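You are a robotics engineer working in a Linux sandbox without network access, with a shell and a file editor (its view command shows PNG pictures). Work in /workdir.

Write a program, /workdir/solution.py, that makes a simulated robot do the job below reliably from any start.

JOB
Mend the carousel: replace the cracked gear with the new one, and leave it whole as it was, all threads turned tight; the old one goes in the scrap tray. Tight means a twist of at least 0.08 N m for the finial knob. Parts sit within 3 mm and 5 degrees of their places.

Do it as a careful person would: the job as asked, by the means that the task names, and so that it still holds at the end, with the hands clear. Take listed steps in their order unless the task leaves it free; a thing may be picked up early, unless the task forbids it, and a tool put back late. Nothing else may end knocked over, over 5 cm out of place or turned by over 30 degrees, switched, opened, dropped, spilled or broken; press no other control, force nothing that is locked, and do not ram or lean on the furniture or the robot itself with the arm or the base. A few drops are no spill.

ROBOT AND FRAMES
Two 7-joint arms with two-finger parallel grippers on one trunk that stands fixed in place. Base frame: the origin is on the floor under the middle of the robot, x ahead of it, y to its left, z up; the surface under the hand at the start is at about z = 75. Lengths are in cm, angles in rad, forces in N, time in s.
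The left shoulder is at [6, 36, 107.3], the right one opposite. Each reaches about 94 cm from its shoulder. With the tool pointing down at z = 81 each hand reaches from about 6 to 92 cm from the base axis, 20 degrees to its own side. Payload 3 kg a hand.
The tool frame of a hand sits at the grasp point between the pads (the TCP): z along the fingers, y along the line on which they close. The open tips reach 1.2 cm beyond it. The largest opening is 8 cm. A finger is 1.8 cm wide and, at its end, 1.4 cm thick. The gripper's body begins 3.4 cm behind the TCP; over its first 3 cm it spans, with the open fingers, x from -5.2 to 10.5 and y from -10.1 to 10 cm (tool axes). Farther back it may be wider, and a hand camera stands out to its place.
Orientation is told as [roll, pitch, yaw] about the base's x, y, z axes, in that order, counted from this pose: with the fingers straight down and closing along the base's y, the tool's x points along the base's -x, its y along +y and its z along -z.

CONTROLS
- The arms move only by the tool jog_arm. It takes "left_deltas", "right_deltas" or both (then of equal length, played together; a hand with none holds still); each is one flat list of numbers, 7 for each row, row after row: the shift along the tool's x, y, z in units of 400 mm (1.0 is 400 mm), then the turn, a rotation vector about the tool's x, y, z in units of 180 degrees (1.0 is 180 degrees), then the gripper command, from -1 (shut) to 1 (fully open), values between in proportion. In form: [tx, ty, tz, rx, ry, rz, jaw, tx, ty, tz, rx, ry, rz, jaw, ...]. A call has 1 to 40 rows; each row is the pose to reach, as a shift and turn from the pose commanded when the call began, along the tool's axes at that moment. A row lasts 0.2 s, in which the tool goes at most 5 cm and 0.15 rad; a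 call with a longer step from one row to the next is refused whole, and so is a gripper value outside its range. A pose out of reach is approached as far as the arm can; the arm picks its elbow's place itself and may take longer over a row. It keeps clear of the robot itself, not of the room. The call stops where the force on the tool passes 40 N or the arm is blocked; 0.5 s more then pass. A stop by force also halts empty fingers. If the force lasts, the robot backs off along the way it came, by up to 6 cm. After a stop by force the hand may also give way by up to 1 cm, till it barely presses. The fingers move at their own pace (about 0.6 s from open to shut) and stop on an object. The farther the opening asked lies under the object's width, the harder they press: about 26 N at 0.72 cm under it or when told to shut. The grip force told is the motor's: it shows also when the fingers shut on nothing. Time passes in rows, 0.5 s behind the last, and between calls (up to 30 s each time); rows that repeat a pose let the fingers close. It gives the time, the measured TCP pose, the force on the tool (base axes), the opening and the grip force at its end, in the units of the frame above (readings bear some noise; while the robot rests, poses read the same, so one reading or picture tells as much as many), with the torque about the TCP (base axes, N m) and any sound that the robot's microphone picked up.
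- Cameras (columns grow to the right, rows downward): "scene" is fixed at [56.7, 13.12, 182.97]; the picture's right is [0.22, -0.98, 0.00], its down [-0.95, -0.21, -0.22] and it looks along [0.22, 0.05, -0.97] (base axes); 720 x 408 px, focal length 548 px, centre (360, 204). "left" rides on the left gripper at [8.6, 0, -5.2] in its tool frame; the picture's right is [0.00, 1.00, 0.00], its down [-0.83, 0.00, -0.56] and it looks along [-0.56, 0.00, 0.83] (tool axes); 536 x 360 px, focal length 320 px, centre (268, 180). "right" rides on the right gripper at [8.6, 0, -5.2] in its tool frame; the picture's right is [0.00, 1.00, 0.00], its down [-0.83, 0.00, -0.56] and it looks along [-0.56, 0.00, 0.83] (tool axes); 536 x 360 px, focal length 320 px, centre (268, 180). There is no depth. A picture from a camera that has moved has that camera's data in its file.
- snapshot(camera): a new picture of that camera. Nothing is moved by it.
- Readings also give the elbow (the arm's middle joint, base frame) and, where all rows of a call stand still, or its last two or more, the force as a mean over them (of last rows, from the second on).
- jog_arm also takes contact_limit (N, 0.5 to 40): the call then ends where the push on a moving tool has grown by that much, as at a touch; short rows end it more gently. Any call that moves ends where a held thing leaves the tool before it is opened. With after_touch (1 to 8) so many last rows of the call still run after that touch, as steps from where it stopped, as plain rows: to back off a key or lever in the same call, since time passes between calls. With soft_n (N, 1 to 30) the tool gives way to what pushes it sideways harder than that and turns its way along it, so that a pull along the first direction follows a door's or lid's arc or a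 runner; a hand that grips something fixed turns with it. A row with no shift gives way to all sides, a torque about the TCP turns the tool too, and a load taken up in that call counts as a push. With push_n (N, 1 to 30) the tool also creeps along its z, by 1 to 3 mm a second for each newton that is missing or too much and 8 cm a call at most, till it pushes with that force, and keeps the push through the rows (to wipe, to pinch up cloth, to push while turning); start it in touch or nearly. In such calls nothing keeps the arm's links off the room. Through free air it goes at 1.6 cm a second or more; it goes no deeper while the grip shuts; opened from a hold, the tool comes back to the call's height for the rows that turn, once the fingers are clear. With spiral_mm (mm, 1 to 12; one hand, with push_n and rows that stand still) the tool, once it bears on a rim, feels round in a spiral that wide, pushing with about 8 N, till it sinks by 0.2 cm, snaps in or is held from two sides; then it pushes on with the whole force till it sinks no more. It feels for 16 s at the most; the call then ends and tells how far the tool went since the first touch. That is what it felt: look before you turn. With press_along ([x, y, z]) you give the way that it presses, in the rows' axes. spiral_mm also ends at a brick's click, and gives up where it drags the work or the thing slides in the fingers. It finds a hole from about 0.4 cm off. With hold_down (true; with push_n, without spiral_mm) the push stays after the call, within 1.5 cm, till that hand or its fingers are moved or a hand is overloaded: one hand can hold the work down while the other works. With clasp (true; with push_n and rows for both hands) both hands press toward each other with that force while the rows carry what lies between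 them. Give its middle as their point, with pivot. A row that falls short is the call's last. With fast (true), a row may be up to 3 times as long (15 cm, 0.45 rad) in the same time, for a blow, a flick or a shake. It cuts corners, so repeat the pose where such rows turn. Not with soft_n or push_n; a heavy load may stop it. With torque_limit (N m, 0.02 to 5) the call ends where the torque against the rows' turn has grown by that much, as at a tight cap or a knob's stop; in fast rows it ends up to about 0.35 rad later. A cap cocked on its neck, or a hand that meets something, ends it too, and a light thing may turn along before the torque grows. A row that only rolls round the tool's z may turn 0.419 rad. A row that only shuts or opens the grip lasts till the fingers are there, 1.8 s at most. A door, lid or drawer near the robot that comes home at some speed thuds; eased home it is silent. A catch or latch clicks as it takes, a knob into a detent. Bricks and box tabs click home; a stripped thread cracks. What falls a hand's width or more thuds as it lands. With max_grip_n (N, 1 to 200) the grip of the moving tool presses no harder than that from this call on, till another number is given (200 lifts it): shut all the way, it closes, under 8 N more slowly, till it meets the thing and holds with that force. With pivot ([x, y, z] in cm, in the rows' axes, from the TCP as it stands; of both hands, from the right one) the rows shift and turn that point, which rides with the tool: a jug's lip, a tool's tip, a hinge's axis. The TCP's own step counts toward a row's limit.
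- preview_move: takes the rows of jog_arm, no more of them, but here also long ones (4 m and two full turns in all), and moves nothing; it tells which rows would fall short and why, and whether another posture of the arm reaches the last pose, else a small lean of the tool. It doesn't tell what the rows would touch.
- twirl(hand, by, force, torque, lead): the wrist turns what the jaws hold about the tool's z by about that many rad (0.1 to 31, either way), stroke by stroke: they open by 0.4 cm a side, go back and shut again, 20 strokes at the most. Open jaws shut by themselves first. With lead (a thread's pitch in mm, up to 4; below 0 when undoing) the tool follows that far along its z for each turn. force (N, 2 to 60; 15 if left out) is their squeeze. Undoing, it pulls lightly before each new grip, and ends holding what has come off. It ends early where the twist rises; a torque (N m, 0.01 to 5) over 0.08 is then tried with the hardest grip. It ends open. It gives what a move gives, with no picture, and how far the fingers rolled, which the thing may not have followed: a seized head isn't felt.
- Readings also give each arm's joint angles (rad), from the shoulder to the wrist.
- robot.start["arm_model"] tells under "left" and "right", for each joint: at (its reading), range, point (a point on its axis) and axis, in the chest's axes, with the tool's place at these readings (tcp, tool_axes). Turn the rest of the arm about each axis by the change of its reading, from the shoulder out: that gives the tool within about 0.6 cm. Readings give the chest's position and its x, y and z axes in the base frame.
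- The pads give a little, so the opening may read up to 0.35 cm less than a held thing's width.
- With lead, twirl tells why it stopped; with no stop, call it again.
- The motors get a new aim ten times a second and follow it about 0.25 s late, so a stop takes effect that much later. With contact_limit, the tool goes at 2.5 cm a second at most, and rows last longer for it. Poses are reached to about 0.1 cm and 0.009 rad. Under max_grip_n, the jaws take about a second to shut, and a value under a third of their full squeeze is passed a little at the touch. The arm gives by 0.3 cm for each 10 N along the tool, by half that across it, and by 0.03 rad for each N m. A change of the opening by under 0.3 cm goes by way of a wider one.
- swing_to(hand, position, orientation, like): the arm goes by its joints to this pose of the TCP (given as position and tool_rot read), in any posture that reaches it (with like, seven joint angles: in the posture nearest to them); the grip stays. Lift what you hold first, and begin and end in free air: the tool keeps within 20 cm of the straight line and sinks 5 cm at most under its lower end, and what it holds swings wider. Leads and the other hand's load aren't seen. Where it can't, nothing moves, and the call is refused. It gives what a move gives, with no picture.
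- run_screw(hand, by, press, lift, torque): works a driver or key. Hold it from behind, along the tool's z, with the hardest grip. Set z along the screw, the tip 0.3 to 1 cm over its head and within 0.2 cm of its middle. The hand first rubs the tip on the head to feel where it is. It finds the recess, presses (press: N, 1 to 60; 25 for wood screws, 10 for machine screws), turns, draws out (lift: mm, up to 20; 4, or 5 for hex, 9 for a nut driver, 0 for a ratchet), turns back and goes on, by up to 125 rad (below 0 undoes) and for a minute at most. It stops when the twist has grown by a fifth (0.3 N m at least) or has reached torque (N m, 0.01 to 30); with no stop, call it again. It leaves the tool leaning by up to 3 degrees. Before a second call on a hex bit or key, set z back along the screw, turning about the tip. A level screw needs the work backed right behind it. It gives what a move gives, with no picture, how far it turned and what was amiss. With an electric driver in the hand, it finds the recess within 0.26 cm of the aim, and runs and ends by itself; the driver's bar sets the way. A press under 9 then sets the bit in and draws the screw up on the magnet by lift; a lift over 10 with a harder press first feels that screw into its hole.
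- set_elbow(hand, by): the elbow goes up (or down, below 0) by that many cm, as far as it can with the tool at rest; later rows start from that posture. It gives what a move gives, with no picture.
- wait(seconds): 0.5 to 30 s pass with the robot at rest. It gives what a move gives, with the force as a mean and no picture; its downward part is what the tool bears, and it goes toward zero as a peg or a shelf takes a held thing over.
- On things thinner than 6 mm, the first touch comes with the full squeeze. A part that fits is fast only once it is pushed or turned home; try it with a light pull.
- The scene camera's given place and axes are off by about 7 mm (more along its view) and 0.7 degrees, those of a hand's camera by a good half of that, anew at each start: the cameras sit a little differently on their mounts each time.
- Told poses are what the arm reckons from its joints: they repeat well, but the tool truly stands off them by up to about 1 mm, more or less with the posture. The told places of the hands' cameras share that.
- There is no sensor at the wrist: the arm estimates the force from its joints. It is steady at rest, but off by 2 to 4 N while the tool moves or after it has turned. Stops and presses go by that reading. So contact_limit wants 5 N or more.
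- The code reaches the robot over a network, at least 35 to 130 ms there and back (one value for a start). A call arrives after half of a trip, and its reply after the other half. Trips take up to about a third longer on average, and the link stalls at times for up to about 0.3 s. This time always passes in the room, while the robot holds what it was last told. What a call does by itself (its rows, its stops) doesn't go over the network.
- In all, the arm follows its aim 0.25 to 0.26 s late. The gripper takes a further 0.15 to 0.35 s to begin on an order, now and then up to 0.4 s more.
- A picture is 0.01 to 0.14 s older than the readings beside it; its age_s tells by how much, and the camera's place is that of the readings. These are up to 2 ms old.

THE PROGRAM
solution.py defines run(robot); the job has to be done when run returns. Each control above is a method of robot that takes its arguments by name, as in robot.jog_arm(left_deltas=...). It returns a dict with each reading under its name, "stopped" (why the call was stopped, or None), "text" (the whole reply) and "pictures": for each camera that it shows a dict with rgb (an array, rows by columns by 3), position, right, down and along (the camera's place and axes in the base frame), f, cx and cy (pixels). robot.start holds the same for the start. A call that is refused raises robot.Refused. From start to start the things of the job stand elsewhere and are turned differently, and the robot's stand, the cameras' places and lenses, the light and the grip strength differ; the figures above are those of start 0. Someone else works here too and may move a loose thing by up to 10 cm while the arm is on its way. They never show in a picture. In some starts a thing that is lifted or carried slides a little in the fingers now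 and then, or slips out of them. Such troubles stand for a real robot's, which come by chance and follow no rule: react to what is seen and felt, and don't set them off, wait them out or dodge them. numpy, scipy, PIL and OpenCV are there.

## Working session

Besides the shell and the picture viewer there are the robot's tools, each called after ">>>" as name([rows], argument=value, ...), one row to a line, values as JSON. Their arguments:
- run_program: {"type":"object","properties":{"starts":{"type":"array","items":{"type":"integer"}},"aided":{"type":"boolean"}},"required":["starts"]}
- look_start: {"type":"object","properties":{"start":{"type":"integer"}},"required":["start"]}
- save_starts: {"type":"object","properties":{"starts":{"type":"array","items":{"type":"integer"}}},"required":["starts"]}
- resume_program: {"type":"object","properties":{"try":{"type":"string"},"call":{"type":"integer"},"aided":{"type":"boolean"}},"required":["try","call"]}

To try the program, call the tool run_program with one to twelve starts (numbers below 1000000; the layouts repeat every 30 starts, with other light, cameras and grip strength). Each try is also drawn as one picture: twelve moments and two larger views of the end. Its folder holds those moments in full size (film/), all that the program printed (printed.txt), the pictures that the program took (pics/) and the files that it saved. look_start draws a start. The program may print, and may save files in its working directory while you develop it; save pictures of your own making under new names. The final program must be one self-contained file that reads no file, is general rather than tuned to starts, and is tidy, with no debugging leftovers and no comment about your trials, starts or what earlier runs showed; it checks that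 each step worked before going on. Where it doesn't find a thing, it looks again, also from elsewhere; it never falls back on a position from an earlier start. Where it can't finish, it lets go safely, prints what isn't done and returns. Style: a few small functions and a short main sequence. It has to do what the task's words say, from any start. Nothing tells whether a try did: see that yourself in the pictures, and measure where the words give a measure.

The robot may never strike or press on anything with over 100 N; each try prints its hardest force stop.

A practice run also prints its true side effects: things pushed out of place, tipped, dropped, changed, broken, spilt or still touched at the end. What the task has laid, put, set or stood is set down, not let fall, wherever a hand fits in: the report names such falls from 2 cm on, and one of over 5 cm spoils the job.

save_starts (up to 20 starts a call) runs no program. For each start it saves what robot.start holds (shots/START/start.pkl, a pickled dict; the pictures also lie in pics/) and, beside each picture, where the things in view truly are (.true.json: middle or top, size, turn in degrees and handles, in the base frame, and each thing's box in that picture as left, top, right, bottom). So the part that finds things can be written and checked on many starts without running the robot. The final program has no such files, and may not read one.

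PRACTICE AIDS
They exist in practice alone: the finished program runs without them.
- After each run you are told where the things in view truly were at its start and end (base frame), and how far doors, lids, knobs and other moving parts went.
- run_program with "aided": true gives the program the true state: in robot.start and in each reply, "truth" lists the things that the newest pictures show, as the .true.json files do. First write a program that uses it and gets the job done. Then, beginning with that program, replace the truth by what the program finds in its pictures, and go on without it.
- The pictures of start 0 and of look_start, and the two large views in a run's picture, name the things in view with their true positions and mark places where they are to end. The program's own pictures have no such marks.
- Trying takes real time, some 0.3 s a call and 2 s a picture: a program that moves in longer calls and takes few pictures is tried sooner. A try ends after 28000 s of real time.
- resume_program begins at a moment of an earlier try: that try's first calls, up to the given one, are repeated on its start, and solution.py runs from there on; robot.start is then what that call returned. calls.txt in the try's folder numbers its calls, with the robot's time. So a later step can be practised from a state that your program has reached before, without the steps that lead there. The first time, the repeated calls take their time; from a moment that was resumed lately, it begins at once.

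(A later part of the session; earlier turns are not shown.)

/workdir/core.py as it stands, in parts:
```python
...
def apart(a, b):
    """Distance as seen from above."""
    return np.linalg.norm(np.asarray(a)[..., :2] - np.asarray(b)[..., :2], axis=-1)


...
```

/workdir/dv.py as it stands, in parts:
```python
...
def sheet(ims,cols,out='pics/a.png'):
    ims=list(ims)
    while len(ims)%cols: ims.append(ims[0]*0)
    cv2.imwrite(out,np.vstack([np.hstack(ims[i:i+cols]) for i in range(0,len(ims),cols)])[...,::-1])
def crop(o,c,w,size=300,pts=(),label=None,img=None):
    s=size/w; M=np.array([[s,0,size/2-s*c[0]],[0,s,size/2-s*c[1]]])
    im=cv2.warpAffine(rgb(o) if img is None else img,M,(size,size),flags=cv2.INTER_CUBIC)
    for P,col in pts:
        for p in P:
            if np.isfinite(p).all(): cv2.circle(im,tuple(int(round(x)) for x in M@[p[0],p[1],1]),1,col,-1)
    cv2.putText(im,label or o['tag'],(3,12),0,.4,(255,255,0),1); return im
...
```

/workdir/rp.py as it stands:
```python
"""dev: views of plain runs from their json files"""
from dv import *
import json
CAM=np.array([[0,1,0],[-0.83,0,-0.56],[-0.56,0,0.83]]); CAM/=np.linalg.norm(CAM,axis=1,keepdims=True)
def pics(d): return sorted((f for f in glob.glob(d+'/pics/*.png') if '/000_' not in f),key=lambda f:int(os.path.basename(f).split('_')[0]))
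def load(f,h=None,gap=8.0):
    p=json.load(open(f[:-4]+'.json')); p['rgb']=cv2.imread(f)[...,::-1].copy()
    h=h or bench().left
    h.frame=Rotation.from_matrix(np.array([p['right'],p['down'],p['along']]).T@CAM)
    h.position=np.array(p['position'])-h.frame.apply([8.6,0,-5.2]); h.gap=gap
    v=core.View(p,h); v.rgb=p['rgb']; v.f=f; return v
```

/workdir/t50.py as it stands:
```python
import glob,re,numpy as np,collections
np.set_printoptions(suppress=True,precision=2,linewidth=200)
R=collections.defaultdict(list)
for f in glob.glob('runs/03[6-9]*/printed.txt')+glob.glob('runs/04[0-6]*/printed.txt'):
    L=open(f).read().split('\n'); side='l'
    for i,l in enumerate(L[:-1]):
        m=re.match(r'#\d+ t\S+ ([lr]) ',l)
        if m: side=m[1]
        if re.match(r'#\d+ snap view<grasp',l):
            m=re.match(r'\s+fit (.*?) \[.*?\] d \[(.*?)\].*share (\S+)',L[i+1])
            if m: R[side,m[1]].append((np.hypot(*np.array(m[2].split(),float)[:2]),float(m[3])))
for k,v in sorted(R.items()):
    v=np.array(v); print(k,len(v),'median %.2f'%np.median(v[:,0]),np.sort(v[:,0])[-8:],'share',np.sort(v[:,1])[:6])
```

>>> run_program(starts=[170,175,169,163,164,173,153,157,158,159,171,155])

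```text
start 170: the program ran to its end; ended at 862 s after 432 calls; force stops 0; side effects: none; picture: runs/050_start170/film.png
truly, at the start (base frame, cm): carousel base middle [71.5, 17.0, 82.2], turned -67.0 degrees; base lid middle [71.5, 17.0, 78.6], turned -67.0 degrees; car platform middle [71.5, 17.0, 82.8], turned -67.0 degrees; striped canopy middle [71.5, 17.0, 86.5], turned -67.0 degrees; new gear middle [74.6, 34.7, 75.9], turned 174.0 degrees; finial knob middle [71.5, 17.0, 89.8], turned -67.0 degrees; scrap tray top [78.7, -7.4, 75.4], turned -61.0 degrees
truly, at the end (base frame, cm): carousel base middle [71.4, 16.9, 82.2], turned -68.0 degrees; base lid middle [71.4, 16.8, 78.6], turned -66.0 degrees; car platform middle [71.5, 16.9, 82.8], turned -67.0 degrees; striped canopy middle [71.5, 16.9, 86.5], turned -67.0 degrees; finial knob middle [71.4, 16.9, 89.8], turned -139.0 degrees; cracked gear middle [78.9, -7.5, 76.3], turned -84.0 degrees; scrap tray top [78.7, -7.4, 75.4], turned -61.0 degrees

start 175: the program ran to its end; ended at 919 s after 457 calls; force stops 0; side effects: none; picture: runs/050_start175/film.png
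truly, at the start (base frame, cm): carousel base middle [75.0, 15.1, 82.2], turned -130.0 degrees; base lid middle [75.0, 15.1, 78.6], turned -130.0 degrees; car platform middle [75.0, 15.1, 82.8], turned -130.0 degrees; striped canopy middle [75.0, 15.1, 86.5], turned -130.0 degrees; new gear middle [72.5, 29.7, 75.9], turned -104.0 degrees; finial knob middle [75.0, 15.1, 89.8], turned -130.0 degrees; scrap tray top [83.2, -11.8, 75.4], turned -91.0 degrees; scrap tray middle [83.2, -11.8, 76.5], turned -91.0 degrees
truly, at the end (base frame, cm): carousel base middle [74.9, 15.1, 82.2], turned -129.0 degrees; base lid middle [74.9, 15.1, 78.6], turned -130.0 degrees; car platform middle [74.9, 15.1, 82.8], turned -131.0 degrees; striped canopy middle [74.9, 15.1, 86.5], turned -131.0 degrees; finial knob middle [74.9, 15.1, 89.8], turned 157.0 degrees; cracked gear middle [82.9, -12.0, 76.3], turned 152.0 degrees; scrap tray top [83.2, -11.8, 75.4], turned -91.0 degrees

start 169: the program ran to its end; ended at 983 s after 492 calls; force stops 0; side effects: none; picture: runs/050_start169/film.png
truly, at the start (base frame, cm): carousel base middle [79.5, 7.9, 82.2], turned -109.0 degrees; base lid middle [79.5, 7.9, 78.6], turned -109.0 degrees; car platform middle [79.5, 7.9, 82.8], turned -109.0 degrees; striped canopy middle [79.5, 7.9, 86.5], turned -109.0 degrees; new gear middle [87.0, -7.7, 75.9], turned -175.0 degrees; finial knob middle [79.5, 7.9, 89.8], turned -109.0 degrees; scrap tray top [70.7, -13.5, 75.4], turned -78.0 degrees; scrap tray middle [70.7, -13.5, 76.5], turned -78.0 degrees
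truly, at the end (base frame, cm): carousel base middle [79.5, 8.0, 82.2], turned -110.0 degrees; base lid middle [79.5, 8.0, 78.6], turned -110.0 degrees; car platform middle [79.5, 8.0, 82.8], turned -109.0 degrees; striped canopy middle [79.5, 8.0, 86.5], turned -109.0 degrees; finial knob middle [79.5, 8.0, 89.8], turned 179.0 degrees; cracked gear middle [70.9, -13.5, 76.3], turned -172.0 degrees; scrap tray top [70.7, -13.5, 75.4], turned -78.0 degrees

start 163: the program ran to its end; ended at 894 s after 471 calls; force stops 0; side effects: none; picture: runs/050_start163/film.png
truly, at the start (base frame, cm): carousel base middle [80.9, 10.0, 82.2], turned -101.0 degrees; base lid middle [80.9, 10.0, 78.6], turned -101.0 degrees; car platform middle [80.9, 10.0, 82.8], turned -101.0 degrees; striped canopy middle [80.9, 10.0, 86.5], turned -101.0 degrees; new gear middle [84.0, 23.1, 75.9], turned 90.0 degrees; finial knob middle [80.9, 10.0, 89.8], turned -101.0 degrees; scrap tray top [83.6, -13.1, 75.4], turned -98.0 degrees; scrap tray middle [83.6, -13.1, 76.5], turned -98.0 degrees
truly, at the end (base frame, cm): carousel base middle [80.9, 10.0, 82.2], turned -104.0 degrees; base lid middle [80.9, 10.0, 78.6], turned -98.0 degrees; car platform middle [80.9, 10.0, 82.8], turned -100.0 degrees; striped canopy middle [80.9, 10.0, 86.5], turned -101.0 degrees; finial knob middle [80.9, 10.0, 89.8], turned -170.0 degrees; cracked gear middle [83.6, -13.0, 76.3], turned -118.0 degrees; scrap tray top [83.6, -13.1, 75.4], turned -98.0 degrees

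start 164: the program ran to its end; ended at 854 s after 451 calls; force stops 0; side effects: none; picture: runs/050_start164/film.png
truly, at the start (base frame, cm): carousel base middle [74.8, 20.9, 82.2], turned -48.0 degrees; base lid middle [74.8, 20.9, 78.6], turned -48.0 degrees; car platform middle [74.8, 20.9, 82.8], turned -48.0 degrees; striped canopy middle [74.8, 20.9, 86.5], turned -48.0 degrees; new gear middle [87.8, 18.8, 75.9], turned -109.0 degrees; finial knob middle [74.8, 20.9, 89.8], turned -48.0 degrees; scrap tray top [74.4, -6.0, 75.4], turned -87.0 degrees; scrap tray middle [74.4, -6.0, 76.5], turned -87.0 degrees
truly, at the end (base frame, cm): carousel base middle [74.8, 21.0, 82.2], turned -47.0 degrees; base lid middle [74.9, 21.0, 78.6], turned -51.0 degrees; car platform middle [74.8, 20.9, 82.8], turned -50.0 degrees; striped canopy middle [74.8, 20.9, 86.5], turned -50.0 degrees; finial knob middle [74.8, 21.0, 89.8], turned -114.0 degrees; cracked gear middle [74.7, -6.0, 76.3], turned -75.0 degrees; scrap tray top [74.4, -6.0, 75.4], turned -87.0 degrees

start 173: the program ran to its end; ended at 908 s after 444 calls; force stops 0; side effects: none; picture: runs/050_start173/film.png
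truly, at the start (base frame, cm): carousel base middle [80.1, 19.9, 82.2], turned 180.0 degrees; base lid middle [80.1, 19.9, 78.6], turned 180.0 degrees; car platform middle [80.1, 19.9, 82.8], turned 180.0 degrees; striped canopy middle [80.1, 19.9, 86.5], turned 180.0 degrees; new gear middle [81.1, 35.3, 75.9], turned 111.0 degrees; finial knob middle [80.1, 19.9, 89.8], turned 180.0 degrees; scrap tray top [73.3, -9.3, 75.4], turned -53.0 degrees; scrap tray middle [73.3, -9.3, 76.5], turned -53.0 degrees
truly, at the end (base frame, cm): carousel base middle [80.0, 20.1, 82.2], turned -180.0 degrees; base lid middle [80.0, 20.1, 78.6], turned 178.0 degrees; car platform middle [80.0, 20.1, 82.8], turned 179.0 degrees; striped canopy middle [80.0, 20.1, 86.5], turned 179.0 degrees; finial knob middle [80.0, 20.1, 89.8], turned 111.0 degrees; cracked gear middle [73.4, -9.1, 76.3], turned -169.0 degrees; scrap tray top [73.3, -9.3, 75.4], turned -53.0 degrees

start 153: the program ran to its end; ended at 882 s after 459 calls; force stops 0; side effects: none; picture: runs/050_start153/film.png
truly, at the start (base frame, cm): carousel base middle [78.9, 9.5, 82.2], turned -71.0 degrees; base lid middle [78.9, 9.5, 78.6], turned -71.0 degrees; car platform middle [78.9, 9.5, 82.8], turned -71.0 degrees; striped canopy middle [78.9, 9.5, 86.5], turned -71.0 degrees; new gear middle [84.3, 31.1, 75.9], turned -112.0 degrees; finial knob middle [78.9, 9.5, 89.8], turned -71.0 degrees; scrap tray top [85.7, -20.1, 75.4], turned -55.0 degrees
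truly, at the end (base frame, cm): carousel base middle [78.9, 9.5, 82.2], turned -73.0 degrees; base lid middle [78.9, 9.6, 78.6], turned -73.0 degrees; car platform middle [78.9, 9.5, 82.8], turned -72.0 degrees; striped canopy middle [79.0, 9.5, 86.5], turned -72.0 degrees; finial knob middle [78.9, 9.5, 89.8], turned -141.0 degrees; cracked gear middle [85.9, -19.9, 76.3], turned -119.0 degrees; scrap tray top [85.7, -20.1, 75.4], turned -55.0 degrees

start 157: the program ran to its end; ended at 848 s after 445 calls; force stops 0; side effects: none; picture: runs/050_start157/film.png
truly, at the start (base frame, cm): carousel base middle [74.7, 20.0, 82.2], turned -97.0 degrees; base lid middle [74.7, 20.0, 78.6], turned -97.0 degrees; car platform middle [74.7, 20.0, 82.8], turned -97.0 degrees; striped canopy middle [74.7, 20.0, 86.5], turned -97.0 degrees; new gear middle [72.7, -1.1, 75.9], turned -72.0 degrees; finial knob middle [74.7, 20.0, 89.8], turned -97.0 degrees; scrap tray top [83.0, 2.0, 75.4], turned 177.0 degrees
truly, at the end (base frame, cm): carousel base middle [74.6, 19.9, 82.2], turned -100.0 degrees; base lid middle [74.7, 19.9, 78.6], turned -92.0 degrees; car platform middle [74.7, 20.0, 82.8], turned -99.0 degrees; striped canopy middle [74.7, 20.0, 86.5], turned -99.0 degrees; finial knob middle [74.6, 19.9, 89.8], turned 179.0 degrees; cracked gear middle [83.1, 2.0, 76.3], turned -156.0 degrees; scrap tray top [83.0, 2.0, 75.4], turned 177.0 degrees

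start 158: the program ran to its end; ended at 904 s after 473 calls; force stops 0; side effects: none; picture: runs/050_start158/film.png
truly, at the start (base frame, cm): carousel base middle [75.4, 0.6, 82.2], turned -152.0 degrees; base lid middle [75.4, 0.6, 78.6], turned -152.0 degrees; car platform middle [75.4, 0.6, 82.8], turned -152.0 degrees; striped canopy middle [75.4, 0.6, 86.5], turned -152.0 degrees; new gear middle [77.0, 14.1, 75.9], turned 146.0 degrees; finial knob middle [75.4, 0.6, 89.8], turned -152.0 degrees; scrap tray top [74.8, -21.4, 75.4], turned -115.0 degrees; scrap tray middle [74.8, -21.4, 76.5], turned -115.0 degrees; leaflet middle [97.3, 18.3, 88.3], turned -91.0 degrees
truly, at the end (base frame, cm): carousel base middle [75.3, 0.7, 82.2], turned -156.0 degrees; base lid middle [75.4, 0.6, 78.6], turned -152.0 degrees; car platform middle [75.4, 0.6, 82.8], turned -151.0 degrees; striped canopy middle [75.3, 0.6, 86.5], turned -151.0 degrees; finial knob middle [75.3, 0.7, 89.8], turned 142.0 degrees; cracked gear middle [75.2, -21.6, 76.3], turned -122.0 degrees; scrap tray top [74.8, -21.4, 75.4], turned -115.0 degrees

start 159: the program ran to its end; ended at 880 s after 482 calls; force stops 0; side effects: none; picture: runs/050_start159/film.png
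truly, at the start (base frame, cm): carousel base middle [68.8, 16.8, 82.2], turned -126.0 degrees; base lid middle [68.8, 16.8, 78.6], turned -126.0 degrees; car platform middle [68.8, 16.8, 82.8], turned -126.0 degrees; striped canopy middle [68.8, 16.8, 86.5], turned -126.0 degrees; new gear middle [74.4, -2.1, 75.9], turned 7.0 degrees; finial knob middle [68.8, 16.8, 89.8], turned -126.0 degrees; scrap tray top [79.3, -14.8, 75.4], turned -115.0 degrees; scrap tray middle [79.3, -14.8, 76.5], turned -115.0 degrees
truly, at the end (base frame, cm): carousel base middle [68.8, 16.7, 82.2], turned -128.0 degrees; base lid middle [68.9, 16.6, 78.6], turned -130.0 degrees; car platform middle [68.8, 16.7, 82.8], turned -128.0 degrees; striped canopy middle [68.8, 16.7, 86.5], turned -126.0 degrees; finial knob middle [68.8, 16.7, 89.8], turned 154.0 degrees; cracked gear middle [79.2, -15.0, 76.3], turned -117.0 degrees; scrap tray top [79.3, -14.8, 75.4], turned -115.0 degrees

start 171: the program ran to its end; ended at 892 s after 438 calls; force stops 0; side effects: none; picture: runs/050_start171/film.png
truly, at the start (base frame, cm): carousel base middle [74.2, 14.7, 82.2], turned -81.0 degrees; base lid middle [74.2, 14.7, 78.6], turned -81.0 degrees; car platform middle [74.2, 14.7, 82.8], turned -81.0 degrees; striped canopy middle [74.2, 14.7, 86.5], turned -81.0 degrees; new gear middle [68.9, 25.3, 75.9], turned 167.0 degrees; finial knob middle [74.2, 14.7, 89.8], turned -81.0 degrees; scrap tray top [70.6, -9.0, 75.4], turned 79.0 degrees; scrap tray middle [70.6, -9.0, 76.5], turned 79.0 degrees
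truly, at the end (base frame, cm): carousel base middle [74.3, 14.7, 82.2], turned -75.0 degrees; base lid middle [74.2, 14.7, 78.6], turned -73.0 degrees; car platform middle [74.3, 14.7, 82.8], turned -74.0 degrees; striped canopy middle [74.3, 14.6, 86.5], turned -80.0 degrees; finial knob middle [74.3, 14.7, 89.8], turned -161.0 degrees; cracked gear middle [70.5, -8.9, 76.3], turned -76.0 degrees; scrap tray top [70.6, -9.0, 75.4], turned 79.0 degrees

start 155: the program ran to its end; ended at 841 s after 441 calls; force stops 0; side effects: none; picture: runs/050_start155/film.png
truly, at the start (base frame, cm): carousel base middle [78.7, 18.8, 82.2], turned -96.0 degrees; base lid middle [78.7, 18.8, 78.6], turned -96.0 degrees; car platform middle [78.7, 18.8, 82.8], turned -96.0 degrees; striped canopy middle [78.7, 18.8, 86.5], turned -96.0 degrees; new gear middle [73.1, 31.7, 75.9], turned 76.0 degrees; finial knob middle [78.7, 18.8, 89.8], turned -96.0 degrees; scrap tray top [84.5, -1.7, 75.4], turned -73.0 degrees
truly, at the end (base frame, cm): carousel base middle [78.7, 18.7, 82.2], turned -98.0 degrees; base lid middle [78.7, 18.8, 78.6], turned -95.0 degrees; car platform middle [78.7, 18.8, 82.8], turned -95.0 degrees; striped canopy middle [78.7, 18.8, 86.5], turned -96.0 degrees; finial knob middle [78.7, 18.7, 89.8], turned -175.0 degrees; cracked gear middle [84.4, -1.4, 76.3], turned 170.0 degrees; scrap tray top [84.5, -1.7, 75.4], turned -73.0 degrees
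```

```bash
cd /workdir && cat sm.sh; bash sm.sh 050 | grep . | cut -c1-220 | head -60; sed -e "s#glob.glob('runs/03\[6-9\]\*/printed.txt')+glob.glob('runs/04\[0-6\]\*/printed.txt')#glob.glob('runs/050*/printed.txt')#" t50.py > t59.py; python t59.py; grep -h "mount" runs/050*/printed.txt | grep -v "fit canopy" | cut -c1-200
python - <<'E'
import glob,re
for f in sorted(glob.glob('/workdir/runs/050*/printed.txt')):
    t=[abs(float(re.search(r' T(\S+)',l)[1])) for l in open(f) if 'tighten' in l and ' T' in l and re.match(r'#\d+ t',l)]
    print(f.split('/')[3],'peak twist',max(t),[l.strip() for l in open(f) if l.startswith(('Trying','The car','Stopped'))])
E
```

```text
for d in runs/$1_*; do echo "== $d $(grep -E '^(Trying|Stopped|The car|Trace)' $d/printed.txt | cut -c1-100 | tr '\n' ' ') $(grep -o 'heard: [a-z]*' $d/printed.txt | tr '\n' ' ') spirals $(grep -cE '^#[0-9]+ t[0-9.]+ l put_on' $d/printed.txt) nips $(( $(grep -c 'snap view<tighten' $d/printed.txt) - 1 )) oor $(grep -c 'out of reach' $d/printed.txt)"; grep TOUCH $d/printed.txt | awk '$3>0.14||$3<-0.14{printf "%s%d %s, ", substr($2,1,3),NR,$3}'; echo; done
== runs/050_start153 The carousel is mended.   spirals 0 nips 4 oor 0
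== runs/050_start155 The carousel is mended.   spirals 0 nips 5 oor 0
== runs/050_start157 Trying again: the green gear has moved. The carousel is mended.   spirals 2 nips 3 oor 0
== runs/050_start158 The carousel is mended.   spirals 1 nips 5 oor 0
== runs/050_start159 Trying again: the green gear has moved. The carousel is mended.   spirals 1 nips 4 oor 0
== runs/050_start163 Trying again: the lid has moved. The carousel is mended.   spirals 0 nips 2 oor 0
== runs/050_start164 The carousel is mended.   spirals 0 nips 5 oor 0
set2 0.57, set3 0.59, put11 0.26, put15 0.4, scr17 0.29, 
== runs/050_start169 The carousel is mended.   spirals 2 nips 4 oor 0
put13 0.37, 
== runs/050_start170 The carousel is mended.   spirals 3 nips 3 oor 0
== runs/050_start171 The carousel is mended.   spirals 3 nips 5 oor 0
set2 0.36, pre10 0.18, pre14 0.19, put15 0.16, 
== runs/050_start173 The carousel is mended.   spirals 1 nips 5 oor 0
set1 0.15, put11 0.31, 
== runs/050_start175 The carousel is mended.   spirals 1 nips 3 oor 0
('l', 'canopy') 49 median 0.02 [0.04 0.04 0.04 0.04 0.04 0.05 0.05 0.08] share [0.87 0.88 0.88 0.88 0.88 0.88]
('l', 'cracked gear') 7 median 0.09 [0.03 0.03 0.09 0.09 0.09 0.09 0.11] share [0.68 0.71 0.72 0.72 0.73 0.74]
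('l', 'finial') 12 median 0.09 [0.09 0.09 0.09 0.1  0.1  0.11 0.11 0.11] share [0.79 0.8  0.81 0.81 0.82 0.82]
('l', 'green gear') 26 median 0.07 [0.07 0.08 0.09 0.09 0.09 0.1  0.11 0.13] share [0.   0.02 0.75 0.76 0.76 0.77]
('l', 'lid') 25 median 0.07 [0.08 0.08 0.08 0.09 0.09 0.11 0.11 3.02] share [1. 1. 1. 1. 1. 1.]
('l', 'new gear') 12 median 0.06 [0.06 0.06 0.06 0.07 0.07 0.08 0.09 0.09] share [0.7  0.73 0.75 0.77 0.77 0.8 ]
('l', 'platform') 24 median 0.03 [0.04 0.04 0.05 0.05 0.05 0.06 0.06 0.07] share [1. 1. 1. 1. 1. 1.]
('r', 'cracked gear') 5 median 0.04 [0.02 0.03 0.04 0.06 0.07] share [0.65 0.7  0.72 0.73 0.77]
('r', 'new gear') 1 median 0.11 [0.11] share [0.65]
   fit base [79.03  9.64 74.72] d [ 0.23  0.07 -0.3 ] ang [-116.5    0.     0. ] share 0.90 mount [ 0.24  0.01 -0.23] [-0.24 -0.65 -0.12]
   fit base [75.36  0.74 74.77] d [ 0.09  0.11 -0.24] ang [161.6   0.    0. ] share 0.93 mount [-0.29 -0.13  0.57] [ 0.45  0.09 -0.05]
   fit base [68.91 16.57 74.58] d [-0.18  0.05 -0.49] ang [-169.4    0.     0. ] share 0.92 mount [-0.21  0.22  0.22] [-0.03  0.14 -0.38]
   fit base [80.43 10.2  74.6 ] d [ 0.08  0.22 -0.3 ] ang [-146.    0.    0.] share 0.89 mount [-0.12 -0.63  0.19] [ 0.02 -0.36 -0.45]
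   fit base [79.62  7.71 74.66] d [-0.03  0.01 -0.4 ] ang [-150.8    0.     0. ] share 0.92 mount [-0.67 -0.06 -0.91] [0.01 0.28 0.3 ]
   fit base [75.31 15.07 74.64] d [-0.15 -0.02 -0.4 ] ang [-172.1    0.     0. ] share 0.89 mount [ 0.21  0.03 -0.63] [-0.36 -0.2   0.13]
050_start153 peak twist 1.53 ['The carousel is mended.']
050_start155 peak twist 0.39 ['The carousel is mended.']
050_start157 peak twist 0.52 ['Trying again: the green gear has moved.', 'The carousel is mended.']
050_start158 peak twist 0.37 ['The carousel is mended.']
050_start159 peak twist 0.28 ['Trying again: the green gear has moved.', 'The carousel is mended.']
050_start163 peak twist 0.76 ['Trying again: the lid has moved.', 'The carousel is mended.']
050_start164 peak twist 0.69 ['The carousel is mended.']
050_start169 peak twist 1.19 ['The carousel is mended.']
050_start170 peak twist 0.42 ['The carousel is mended.']
050_start171 peak twist 0.48 ['The carousel is mended.']
050_start173 peak twist 0.51 ['The carousel is mended.']
050_start175 peak twist 0.47 ['The carousel is mended.']
```

```bash
cd /workdir && cat > t60.py <<'E'
# last straight-down picture of the open base (before the lid goes on), and the last one of the tray
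from rp import *
import warnings; warnings.simplefilter('ignore')
ims=[]
for d in sorted(glob.glob(f'runs/{sys.argv[1]}_*')):
    A=B=None
    for f in pics(d):
        p=json.load(open(f[:-4]+'.json'))
        if abs(p['position'][2]-103.1)>1: continue
        im=cv2.imread(f)[...,::-1]; c=np.median(im[165:265,218:318].reshape(-1,3),0); c2=im[165:265,218:318].astype(int)
        if (c2[...,2]>1.35*c2[...,0]+8).mean()>.35: A=im
        if c[0]>1.3*c[1] and c[1]>1.2*c[2]: B=im
    for im in A,B: ims.append(crop(None,(268,212),190,210,(),d[9:],np.ascontiguousarray(im)) if im is not None else np.zeros((210,210,3),np.uint8))
sheet(ims,6)
E
python t60.py 050
```

```text
(no output)
```

View /workdir/pics/a.png

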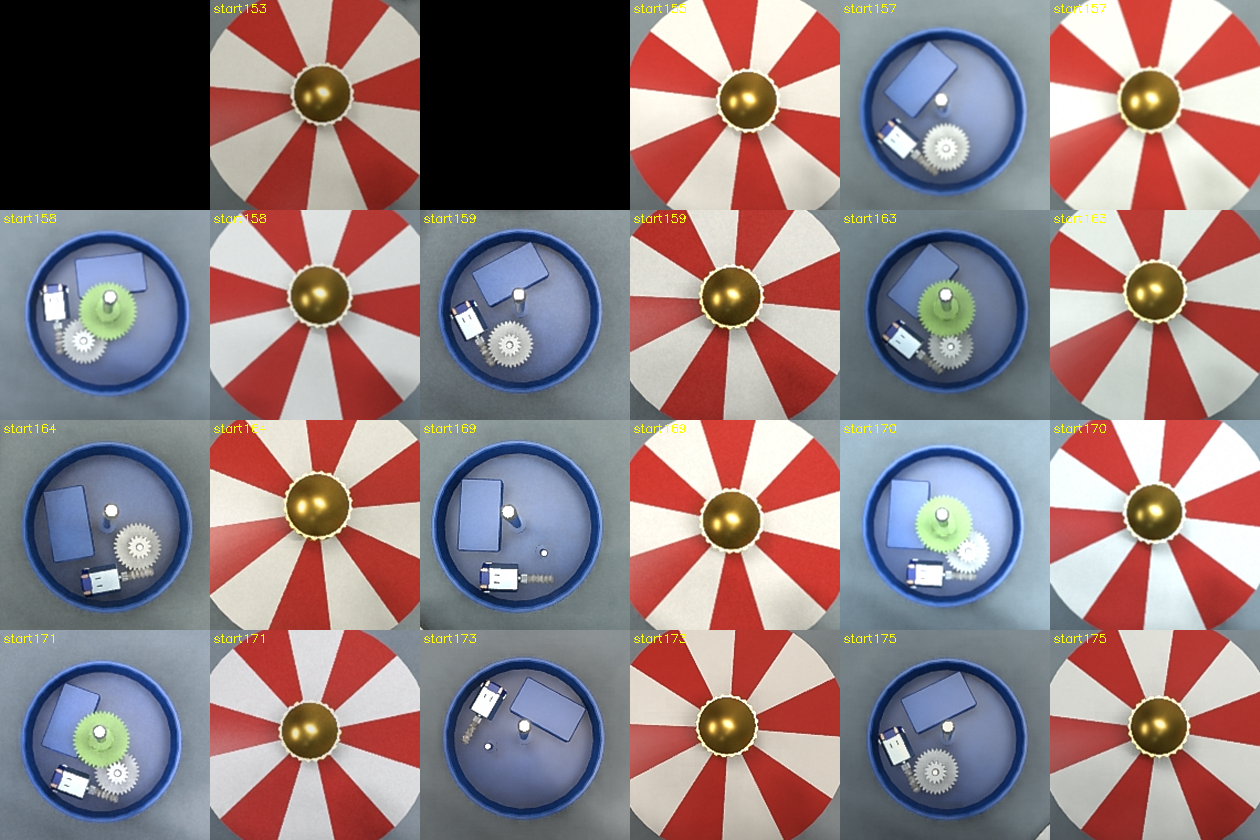

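```bash
cd /workdir && grep -E "tighten" runs/050_start153/printed.txt | grep -v snap | sed -E 's/ q\[.*//' | cut -c1-130 | head -24; echo; grep -E "tighten" runs/050_start155/printed.txt | grep -v snap | sed -E 's/ q\[[^]]*\]//' | cut -c1-230 | tail -7; cat t32.py | head -30
```

```text
#410 t819.6 l roll<face<tighten p[78.58  9.72 90.26] F[ 1.3 -4.9  7.8] T1.06 gap 4.85 g0.0
#413 t822.2 l jaws<stroke<tighten p[78.61  9.65 90.23] F[ 2.7 -6.2  7.9] T1.09 gap 2.31 g39.2
#414 t824.0 l roll<stroke<tighten p[78.63  9.64 90.22] F[ 1.8 -5.6 17.2] T1.13 gap 2.31 g39.6
#415 t824.7 l roll<stroke<tighten p[78.63  9.65 90.21] F[-0.4 -4.6 18. ] T1.17 gap 2.31 g38.9
#416 t826.5 l jaws<stroke<tighten p[78.63  9.65 90.2 ] F[ 0.8 -4.   8.3] T1.09 gap 3.4 g0.1
#417 t828.0 l roll<stroke<tighten p[78.59  9.7  90.1 ] F[ 1.7 -5.2  7.1] T1.1 gap 3.4 g0.1
#420 t830.5 l jaws<stroke<tighten p[78.6   9.66 90.08] F[ 2.6 -7.1  7.7] T1.14 gap 2.34 g39.0
#421 t832.2 l roll<stroke<tighten p[78.63  9.66 90.08] F[ 1.5 -6.3 16.8] T1.11 gap 2.34 g39.1
#422 t833.1 l roll<stroke<tighten p[78.71  9.67 90.05] F[ 0.6 -7.7 17.4] T1.34 gap 2.31 g39.4
#423 t834.8 l jaws<stroke<tighten p[78.7   9.67 90.04] F[ 2.  -5.4  7.6] T1.15 gap 3.4 g0.0
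#424 t836.8 l roll<stroke<tighten p[78.61  9.7  90.08] F[ 1.9 -4.2  8. ] T1.15 gap 3.4 g0.0
#427 t839.2 l jaws<stroke<tighten p[78.61  9.65 90.06] F[ 2.3 -6.6  7.9] T1.07 gap 2.31 g38.8
#428 t841.0 l roll<stroke<tighten p[78.62  9.63 90.05] F[-1.6 -4.7 17.9] T1.07 gap 2.31 g39.2
#429 t841.7 l roll<stroke<tighten p[78.74  9.67 90.02] F[ 2.6 -7.  15.9] T1.27 gap 2.31 g39.2
#430 t843.3 l jaws<stroke<tighten p[78.74  9.68 90.01] F[ 1.7 -5.3  7.5] T1.04 gap 3.4 g0.0
#431 t845.2 l roll<stroke<tighten p[78.62  9.69 90.1 ] F[ 1.8 -4.5  7.4] T1.16 gap 3.4 g0.1
#434 t847.5 l jaws<stroke<tighten p[78.62  9.67 90.05] F[ 2.8 -5.5  7.6] T1.17 gap 2.28 g38.9
#435 t849.2 l roll<stroke<tighten p[78.62  9.67 90.05] F[-1.9 -3.2 17.4] T1.16 gap 2.28 g39.0
#436 t850.0 l roll<stroke<tighten p[78.72  9.66 90.02] F[ 1.1 -5.2 16.5] T1.53 gap 2.34 g39.5
#437 t851.7 l jaws<stroke<tighten p[78.72  9.65 90.02] F[ 2.1 -4.7  7.3] T1.32 gap 3.43 g0.1
#438 t853.7 l roll<stroke<tighten p[78.56  9.67 90.05] F[ 1.5 -5.1  7.6] T1.3 gap 3.43 g0.1

#412 t790.3 l roll<stroke<tighten p[78.45 19.16 90.04] F[-4.  -2.  -0.1] T0.1 gap 3.43 g0.0  
#415 t792.8 l jaws<stroke<tighten p[78.47 19.15 90.04] F[-3.6 -2.5 -0.4] T0.06 gap 2.31 g34.2  
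#416 t794.5 l roll<stroke<tighten p[78.47 19.15 90.04] F[-8.1 -1.4  9.5] T0.06 gap 2.31 g34.1  
#417 t795.3 l roll<stroke<tighten p[78.53 19.17 89.97] F[-3.8  0.1  9.8] T0.3 gap 2.34 g33.9  
#418 t797.1 l jaws<stroke<tighten p[78.53 19.17 89.97] F[-3.5 -1.5  1. ] T0.09 gap 3.43 g0.1  
#419 t799.1 l roll<stroke<tighten p[78.46 19.15 90.06] F[-2.4 -3.1  0.2] T0.19 gap 3.43 g0.1  
#422 t812.9 l twirl<tighten p[78.47 19.16 90.02] F[-4.  -3.8 -0.5] T0.11 gap 3.74 g0.1 STOP the twist at the wrist rose to the torque asked for ['fingers rolled: 0.035', 'strokes: 2']
from t28 import *
def load(tag):
    ms=metas(tag); m=ms[-1]; b=bench()
    o=next(m for m in ms if 'grasp' in m['who'])
    for p in b.things: p.position=o['things'][p.name][0]
    b.table=o['table']; b.map_table([view(m) for m in ms[:4]])
    m=next((m for m in ms if m['part']=='cracked gear'),m)
    for p in b.things: p.position,p.yaw=m['things'][p.name]
    b.stack=[p for p in b.things if p.name in m['stack']]
    return b,ms
def why(b):
    g=b.old_gear; T=b.things; C=b.to_clutter; out=[]
    for h in b.left,b.right:
        for t in h.turn(g.position,b.base.yaw+np.radians([135,225])):
            a=(STEEP,h.heading(g.position,t)); q=g.grasp_point(g.position,a); c={}
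            b.things=[]; c['clutter']=b.clearance(h,q,a,g); b.to_clutter=C*0+99
            for o in T: b.things=[o]; c[o.name]=b.clearance(h,q,a,g)
            b.things=T; b.to_clutter=C; k=min(c,key=c.get)
            out.append('%s t%.0f s%.0f %s %.1f'%(h.side[0],np.degrees(t),h.slack(q,a),k,c[k]))
    return ' | '.join(out)
if __name__=='__main__':
    ims=[]
    for tag in '046_start102','039_start42':
        b,ms=load(tag); print(tag,why(b)); ims+=[cv2.resize(draw(0,b),(536,279)),cv2.resize(rgb(ms[0]),(536,279))]
    sheet(ims,2)
```

```bash
cd /workdir && cat > t60.py <<'E'
# last straight-down picture of the open base (before the lid goes on)
from rp import *
import warnings; warnings.simplefilter('ignore')
ims=[]
for d in sorted(sum((glob.glob(f'runs/{r}_*') for r in sys.argv[1:]),[])):
    fs=pics(d); home=np.array(json.load(open(fs[-1][:-4]+'.json'))['position']); A=np.zeros((360,536,3),np.uint8)
    for f in fs:
        p=json.load(open(f[:-4]+'.json'))
        if abs(p['position'][2]-103.1)>1 or apart(p['position'],home)>4: continue
        im=cv2.imread(f)[...,::-1]; c=im[120:310,175:365].astype(int)
        if (c[...,2]>1.8*c[...,0]+10).mean()>.04: A=im
    ims.append(crop(None,(268,212),190,210,(),d[5:],np.ascontiguousarray(A)))
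sheet(ims,6)
E
python t60.py 050
```

```text
(no output)
```

View /workdir/pics/a.png

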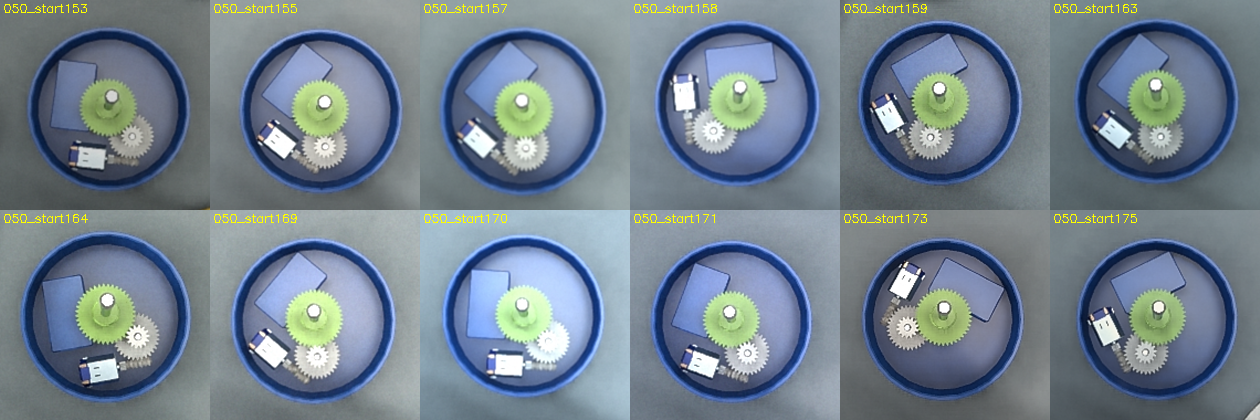

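```bash
cd /workdir && python - <<'E'
import glob,re
for f in sorted(glob.glob('/workdir/runs/050*/printed.txt')):
    L=[(float(re.search(r' T(\S+)',l)[1]),float(re.search(r' g([\d.]+) ',l)[1])) for l in open(f) if 'stroke<tighten' in l and re.match(r'#\d+ t',l)]
    print(f.split('/')[3],[round(a[0]-b[0],2) for a,b in zip(L,L[1:]) if a[1]>10 and b[1]<2])
E
cp core.py solution.py && python -c "import solution"
```

```text
050_start153 [0.08, 0.19, 0.23, 0.21]
050_start155 [0.04, 0.12, 0.22, 0.12, 0.21]
050_start157 [0.14, 0.3, 0.25]
050_start158 [0.12, 0.16, 0.16, 0.26, 0.0]
050_start159 [0.13, 0.27, 0.26, 0.28]
050_start163 [0.1, 0.13]
050_start164 [0.06, 0.08, 0.08, 0.0, 0.12]
050_start169 [0.04, 0.15, 0.16, 0.17]
050_start170 [-0.07, 0.22, 0.18]
050_start171 [0.06, 0.26, 0.15, 0.1, -0.02]
050_start173 [0.25, 0.18, 0.17, 0.23, 0.08]
050_start175 [0.1, 0.2, 0.26]
```

>>> run_program(starts=[180,181,182,183,184,185,186,187,188,189,190,191])

```text
start 180: the program ran to its end; ended at 916 s after 468 calls; force stops 0; side effects: none; picture: runs/051_start180/film.png
truly, at the start (base frame, cm): carousel base middle [75.5, 21.3, 82.2], turned -57.0 degrees; base lid middle [75.5, 21.3, 78.6], turned -57.0 degrees; car platform middle [75.5, 21.3, 82.8], turned -57.0 degrees; striped canopy middle [75.5, 21.3, 86.5], turned -57.0 degrees; new gear middle [70.8, 35.1, 75.9], turned -169.0 degrees; finial knob middle [75.5, 21.3, 89.8], turned -57.0 degrees; scrap tray top [81.7, -6.0, 75.4], turned -65.0 degrees; scrap tray middle [81.7, -6.0, 76.5], turned -65.0 degrees
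truly, at the end (base frame, cm): carousel base middle [75.4, 21.2, 82.2], turned -58.0 degrees; base lid middle [75.5, 21.2, 78.6], turned -55.0 degrees; car platform middle [75.5, 21.2, 82.8], turned -57.0 degrees; striped canopy middle [75.5, 21.2, 86.5], turned -57.0 degrees; finial knob middle [75.4, 21.2, 89.8], turned -137.0 degrees; cracked gear middle [81.9, -6.1, 76.3], turned -106.0 degrees; scrap tray top [81.7, -6.0, 75.4], turned -65.0 degrees
Trying again: the lid has moved.
The carousel is mended.

start 181: the program ran to its end; ended at 878 s after 439 calls; force stops 0; side effects: none; picture: runs/051_start181/film.png
truly, at the start (base frame, cm): carousel base middle [84.8, 22.1, 82.2], turned -122.0 degrees; base lid middle [84.8, 22.1, 78.6], turned -122.0 degrees; car platform middle [84.8, 22.1, 82.8], turned -122.0 degrees; striped canopy middle [84.8, 22.1, 86.5], turned -122.0 degrees; new gear middle [71.6, 44.0, 75.9], turned -139.0 degrees; finial knob middle [84.8, 22.1, 89.8], turned -122.0 degrees; scrap tray top [80.1, -1.4, 75.4], turned -72.0 degrees; scrap tray middle [80.1, -1.4, 76.5], turned -72.0 degrees
truly, at the end (base frame, cm): carousel base middle [84.8, 22.1, 82.2], turned -124.0 degrees; base lid middle [84.8, 22.1, 78.6], turned -123.0 degrees; car platform middle [84.8, 22.0, 82.8], turned -123.0 degrees; striped canopy middle [84.8, 22.1, 86.5], turned -121.0 degrees; finial knob middle [84.8, 22.1, 89.8], turned 170.0 degrees; cracked gear middle [80.1, -1.5, 76.3], turned -162.0 degrees; scrap tray top [80.1, -1.4, 75.4], turned -72.0 degrees
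The carousel is mended.

start 182: the program ran to its end; ended at 852 s after 421 calls; force stops 0; side effects: none; picture: runs/051_start182/film.png
truly, at the start (base frame, cm): carousel base middle [69.0, 5.4, 82.2], turned -135.0 degrees; base lid middle [69.0, 5.4, 78.6], turned -135.0 degrees; car platform middle [69.0, 5.4, 82.8], turned -135.0 degrees; striped canopy middle [69.0, 5.4, 86.5], turned -135.0 degrees; new gear middle [81.1, 4.2, 75.9], turned -137.0 degrees; finial knob middle [69.0, 5.4, 89.8], turned -135.0 degrees; scrap tray top [73.8, -14.6, 75.4], turned -82.0 degrees; scrap tray middle [73.8, -14.6, 76.5], turned -82.0 degrees
truly, at the end (base frame, cm): carousel base middle [68.8, 5.4, 82.2], turned -136.0 degrees; base lid middle [68.8, 5.4, 78.6], turned -136.0 degrees; car platform middle [68.8, 5.4, 82.8], turned -133.0 degrees; striped canopy middle [68.8, 5.4, 86.5], turned -136.0 degrees; finial knob middle [68.8, 5.4, 89.8], turned 158.0 degrees; cracked gear middle [73.6, -14.5, 76.3], turned -179.0 degrees; scrap tray top [73.8, -14.6, 75.4], turned -82.0 degrees
The carousel is mended.

start 183: the program ran to its end; ended at 984 s after 521 calls; force stops 0; side effects: none; picture: runs/051_start183/film.png
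truly, at the start (base frame, cm): carousel base middle [78.9, 9.5, 82.2], turned -71.0 degrees; base lid middle [78.9, 9.5, 78.6], turned -71.0 degrees; car platform middle [78.9, 9.5, 82.8], turned -71.0 degrees; striped canopy middle [78.9, 9.5, 86.5], turned -71.0 degrees; new gear middle [84.3, 31.1, 75.9], turned -112.0 degrees; finial knob middle [78.9, 9.5, 89.8], turned -71.0 degrees; scrap tray top [85.7, -20.1, 75.4], turned -55.0 degrees
truly, at the end (base frame, cm): carousel base middle [79.0, 9.3, 82.2], turned -72.0 degrees; base lid middle [79.0, 9.3, 78.6], turned -72.0 degrees; car platform middle [79.0, 9.4, 82.8], turned -76.0 degrees; striped canopy middle [79.0, 9.4, 86.5], turned -74.0 degrees; finial knob middle [79.0, 9.3, 89.8], turned -143.0 degrees; cracked gear middle [85.5, -20.4, 76.3], turned -102.0 degrees; scrap tray top [85.7, -20.1, 75.4], turned -55.0 degrees
Trying again: the fingers are empty.
Trying again: the fingers are empty.
The carousel is mended.

start 184: the program ran to its end; ended at 920 s after 460 calls; force stops 0; side effects: none; picture: runs/051_start184/film.png
truly, at the start (base frame, cm): carousel base middle [83.5, 19.8, 82.2], turned -138.0 degrees; base lid middle [83.5, 19.8, 78.6], turned -138.0 degrees; car platform middle [83.5, 19.8, 82.8], turned -138.0 degrees; striped canopy middle [83.5, 19.8, 86.5], turned -138.0 degrees; new gear middle [85.2, 37.2, 75.9], turned -119.0 degrees; finial knob middle [83.5, 19.8, 89.8], turned -138.0 degrees; scrap tray top [70.4, -6.0, 75.4], turned -118.0 degrees; scrap tray middle [70.4, -6.0, 76.5], turned -118.0 degrees
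truly, at the end (base frame, cm): carousel base middle [83.4, 19.8, 82.2], turned -138.0 degrees; base lid middle [83.4, 19.7, 78.6], turned -139.0 degrees; car platform middle [83.4, 19.8, 82.8], turned -138.0 degrees; striped canopy middle [83.4, 19.8, 86.5], turned -139.0 degrees; finial knob middle [83.4, 19.8, 89.8], turned 146.0 degrees; cracked gear middle [70.5, -6.1, 76.3], turned -169.0 degrees; scrap tray top [70.4, -6.0, 75.4], turned -118.0 degrees
Trying again: the new gear has moved.
The carousel is mended.

start 185: the program ran to its end; ended at 657 s after 339 calls; force stops 0; side effects: none; picture: runs/051_start185/film.png
truly, at the start (base frame, cm): carousel base middle [78.7, 18.8, 82.2], turned -96.0 degrees; base lid middle [78.7, 18.8, 78.6], turned -96.0 degrees; car platform middle [78.7, 18.8, 82.8], turned -96.0 degrees; striped canopy middle [78.7, 18.8, 86.5], turned -96.0 degrees; new gear middle [73.1, 31.7, 75.9], turned 76.0 degrees; finial knob middle [78.7, 18.8, 89.8], turned -96.0 degrees; scrap tray top [84.5, -1.7, 75.4], turned -73.0 degrees
truly, at the end (base frame, cm): carousel base middle [78.9, 18.6, 82.2], turned -95.0 degrees; green drive gear middle [82.9, 34.0, 76.3], turned -93.0 degrees; base lid middle [71.1, -9.4, 76.0], turned -118.0 degrees; striped canopy middle [77.6, 43.0, 77.1], turned -77.0 degrees; new gear middle [73.1, 31.7, 75.9], turned 76.0 degrees; finial knob middle [71.0, 50.0, 76.1], turned -133.0 degrees; cracked gear middle [71.6, -19.9, 75.9], turned 150.0 degrees; scrap tray top [84.5, -1.7, 75.4], turned -73.0 degrees
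Stopped because the cracked gear could not be handled. Not done: scrapping the cracked gear, rebuilding the carousel with the new gear, tightening the finial, standing the carousel as it was.

start 186: the program ran to its end; ended at 804 s after 422 calls; force stops 0; side effects: none; picture: runs/051_start186/film.png
truly, at the start (base frame, cm): carousel base middle [80.0, 13.8, 82.2], turned -66.0 degrees; base lid middle [80.0, 13.8, 78.6], turned -66.0 degrees; car platform middle [80.0, 13.8, 82.8], turned -66.0 degrees; striped canopy middle [80.0, 13.8, 86.5], turned -66.0 degrees; new gear middle [69.3, 30.0, 75.9], turned 167.0 degrees; finial knob middle [80.0, 13.8, 89.8], turned -66.0 degrees; scrap tray top [75.1, -12.2, 75.4], turned -115.0 degrees; scrap tray middle [75.1, -12.2, 76.5], turned -115.0 degrees
truly, at the end (base frame, cm): carousel base middle [80.1, 13.7, 82.2], turned -66.0 degrees; base lid middle [80.2, 13.8, 78.6], turned -68.0 degrees; car platform middle [80.2, 13.8, 82.8], turned -66.0 degrees; striped canopy middle [80.2, 13.8, 86.5], turned -66.0 degrees; finial knob middle [80.1, 13.7, 89.8], turned -151.0 degrees; cracked gear middle [74.8, -12.1, 76.3], turned -79.0 degrees; scrap tray top [75.1, -12.2, 75.4], turned -115.0 degrees
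The carousel is mended.

start 187: the program ran to its end; ended at 828 s after 428 calls; force stops 0; side effects: none; picture: runs/051_start187/film.png
truly, at the start (base frame, cm): carousel base middle [74.7, 20.0, 82.2], turned -97.0 degrees; base lid middle [74.7, 20.0, 78.6], turned -97.0 degrees; car platform middle [74.7, 20.0, 82.8], turned -97.0 degrees; striped canopy middle [74.7, 20.0, 86.5], turned -97.0 degrees; new gear middle [72.7, -1.1, 75.9], turned -72.0 degrees; finial knob middle [74.7, 20.0, 89.8], turned -97.0 degrees; scrap tray top [83.0, 2.0, 75.4], turned 177.0 degrees; scrap tray middle [83.0, 2.0, 76.5], turned 177.0 degrees
truly, at the end (base frame, cm): carousel base middle [74.6, 19.9, 82.2], turned -102.0 degrees; base lid middle [74.6, 20.0, 78.6], turned -97.0 degrees; car platform middle [74.6, 20.0, 82.8], turned -97.0 degrees; striped canopy middle [74.6, 20.0, 86.5], turned -98.0 degrees; finial knob middle [74.6, 19.9, 89.8], turned -167.0 degrees; cracked gear middle [83.0, 2.0, 76.3], turned -158.0 degrees; scrap tray top [83.0, 2.0, 75.4], turned 177.0 degrees
The carousel is mended.

start 188: the program ran to its end; ended at 868 s after 461 calls; force stops 0; side effects: none; picture: runs/051_start188/film.png
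truly, at the start (base frame, cm): carousel base middle [75.4, 0.6, 82.2], turned -152.0 degrees; base lid middle [75.4, 0.6, 78.6], turned -152.0 degrees; car platform middle [75.4, 0.6, 82.8], turned -152.0 degrees; striped canopy middle [75.4, 0.6, 86.5], turned -152.0 degrees; new gear middle [77.0, 14.1, 75.9], turned 146.0 degrees; finial knob middle [75.4, 0.6, 89.8], turned -152.0 degrees; scrap tray top [74.8, -21.4, 75.4], turned -115.0 degrees; scrap tray middle [74.8, -21.4, 76.5], turned -115.0 degrees
truly, at the end (base frame, cm): carousel base middle [75.3, 0.6, 82.2], turned -152.0 degrees; base lid middle [75.4, 0.6, 78.6], turned -151.0 degrees; car platform middle [75.4, 0.6, 82.8], turned -152.0 degrees; striped canopy middle [75.4, 0.6, 86.5], turned -151.0 degrees; finial knob middle [75.3, 0.6, 89.8], turned 141.0 degrees; cracked gear middle [74.9, -21.5, 76.3], turned -123.0 degrees; scrap tray top [74.8, -21.4, 75.4], turned -115.0 degrees
The carousel is mended.

start 189: the program ran to its end; ended at 882 s after 444 calls; force stops 0; side effects: none; picture: runs/051_start189/film.png
truly, at the start (base frame, cm): carousel base middle [68.8, 16.8, 82.2], turned -126.0 degrees; base lid middle [68.8, 16.8, 78.6], turned -126.0 degrees; car platform middle [68.8, 16.8, 82.8], turned -126.0 degrees; striped canopy middle [68.8, 16.8, 86.5], turned -126.0 degrees; new gear middle [74.4, -2.1, 75.9], turned 7.0 degrees; finial knob middle [68.8, 16.8, 89.8], turned -126.0 degrees; scrap tray top [79.3, -14.8, 75.4], turned -115.0 degrees
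truly, at the end (base frame, cm): carousel base middle [68.7, 16.8, 82.2], turned -131.0 degrees; base lid middle [68.8, 16.7, 78.6], turned -127.0 degrees; car platform middle [68.7, 16.8, 82.8], turned -126.0 degrees; striped canopy middle [68.7, 16.8, 86.5], turned -126.0 degrees; finial knob middle [68.7, 16.8, 89.8], turned 169.0 degrees; cracked gear middle [79.6, -15.0, 76.3], turned -118.0 degrees; scrap tray top [79.3, -14.8, 75.4], turned -115.0 degrees
The carousel is mended.

start 190: the program ran to its end; ended at 894 s after 444 calls; force stops 0; side effects: none; picture: runs/051_start190/film.png
truly, at the start (base frame, cm): carousel base middle [77.0, 12.3, 82.2], turned -82.0 degrees; base lid middle [77.0, 12.3, 78.6], turned -82.0 degrees; car platform middle [77.0, 12.3, 82.8], turned -82.0 degrees; striped canopy middle [77.0, 12.3, 86.5], turned -82.0 degrees; new gear middle [76.2, 27.8, 75.9], turned 39.0 degrees; finial knob middle [77.0, 12.3, 89.8], turned -82.0 degrees; scrap tray top [75.5, -13.0, 75.4], turned -118.0 degrees; scrap tray middle [75.5, -13.0, 76.5], turned -118.0 degrees
truly, at the end (base frame, cm): carousel base middle [77.1, 12.4, 82.2], turned -82.0 degrees; base lid middle [77.1, 12.3, 78.6], turned -81.0 degrees; car platform middle [77.1, 12.3, 82.8], turned -83.0 degrees; striped canopy middle [77.1, 12.4, 86.5], turned -80.0 degrees; finial knob middle [77.1, 12.4, 89.8], turned -164.0 degrees; cracked gear middle [75.5, -13.1, 76.3], turned -91.0 degrees; scrap tray top [75.5, -13.0, 75.4], turned -118.0 degrees
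The carousel is mended.

start 191: the program ran to its end; ended at 876 s after 442 calls; force stops 0; side effects: none; picture: runs/051_start191/film.png
truly, at the start (base frame, cm): carousel base middle [71.6, 21.9, 82.2], turned -59.0 degrees; base lid middle [71.6, 21.9, 78.6], turned -59.0 degrees; car platform middle [71.6, 21.9, 82.8], turned -59.0 degrees; striped canopy middle [71.6, 21.9, 86.5], turned -59.0 degrees; new gear middle [67.9, 35.4, 75.9], turned 22.0 degrees; finial knob middle [71.6, 21.9, 89.8], turned -59.0 degrees; scrap tray top [73.2, -0.9, 75.4], turned -103.0 degrees; scrap tray middle [73.2, -0.9, 76.5], turned -103.0 degrees
truly, at the end (base frame, cm): carousel base middle [71.5, 21.9, 82.2], turned -61.0 degrees; base lid middle [71.5, 21.9, 78.6], turned -60.0 degrees; car platform middle [71.5, 21.9, 82.8], turned -61.0 degrees; striped canopy middle [71.5, 21.9, 86.5], turned -64.0 degrees; finial knob middle [71.5, 21.9, 89.8], turned -146.0 degrees; cracked gear middle [73.5, -1.0, 76.3], turned -73.0 degrees; scrap tray top [73.2, -0.9, 75.4], turned -103.0 degrees
The carousel is mended.
```

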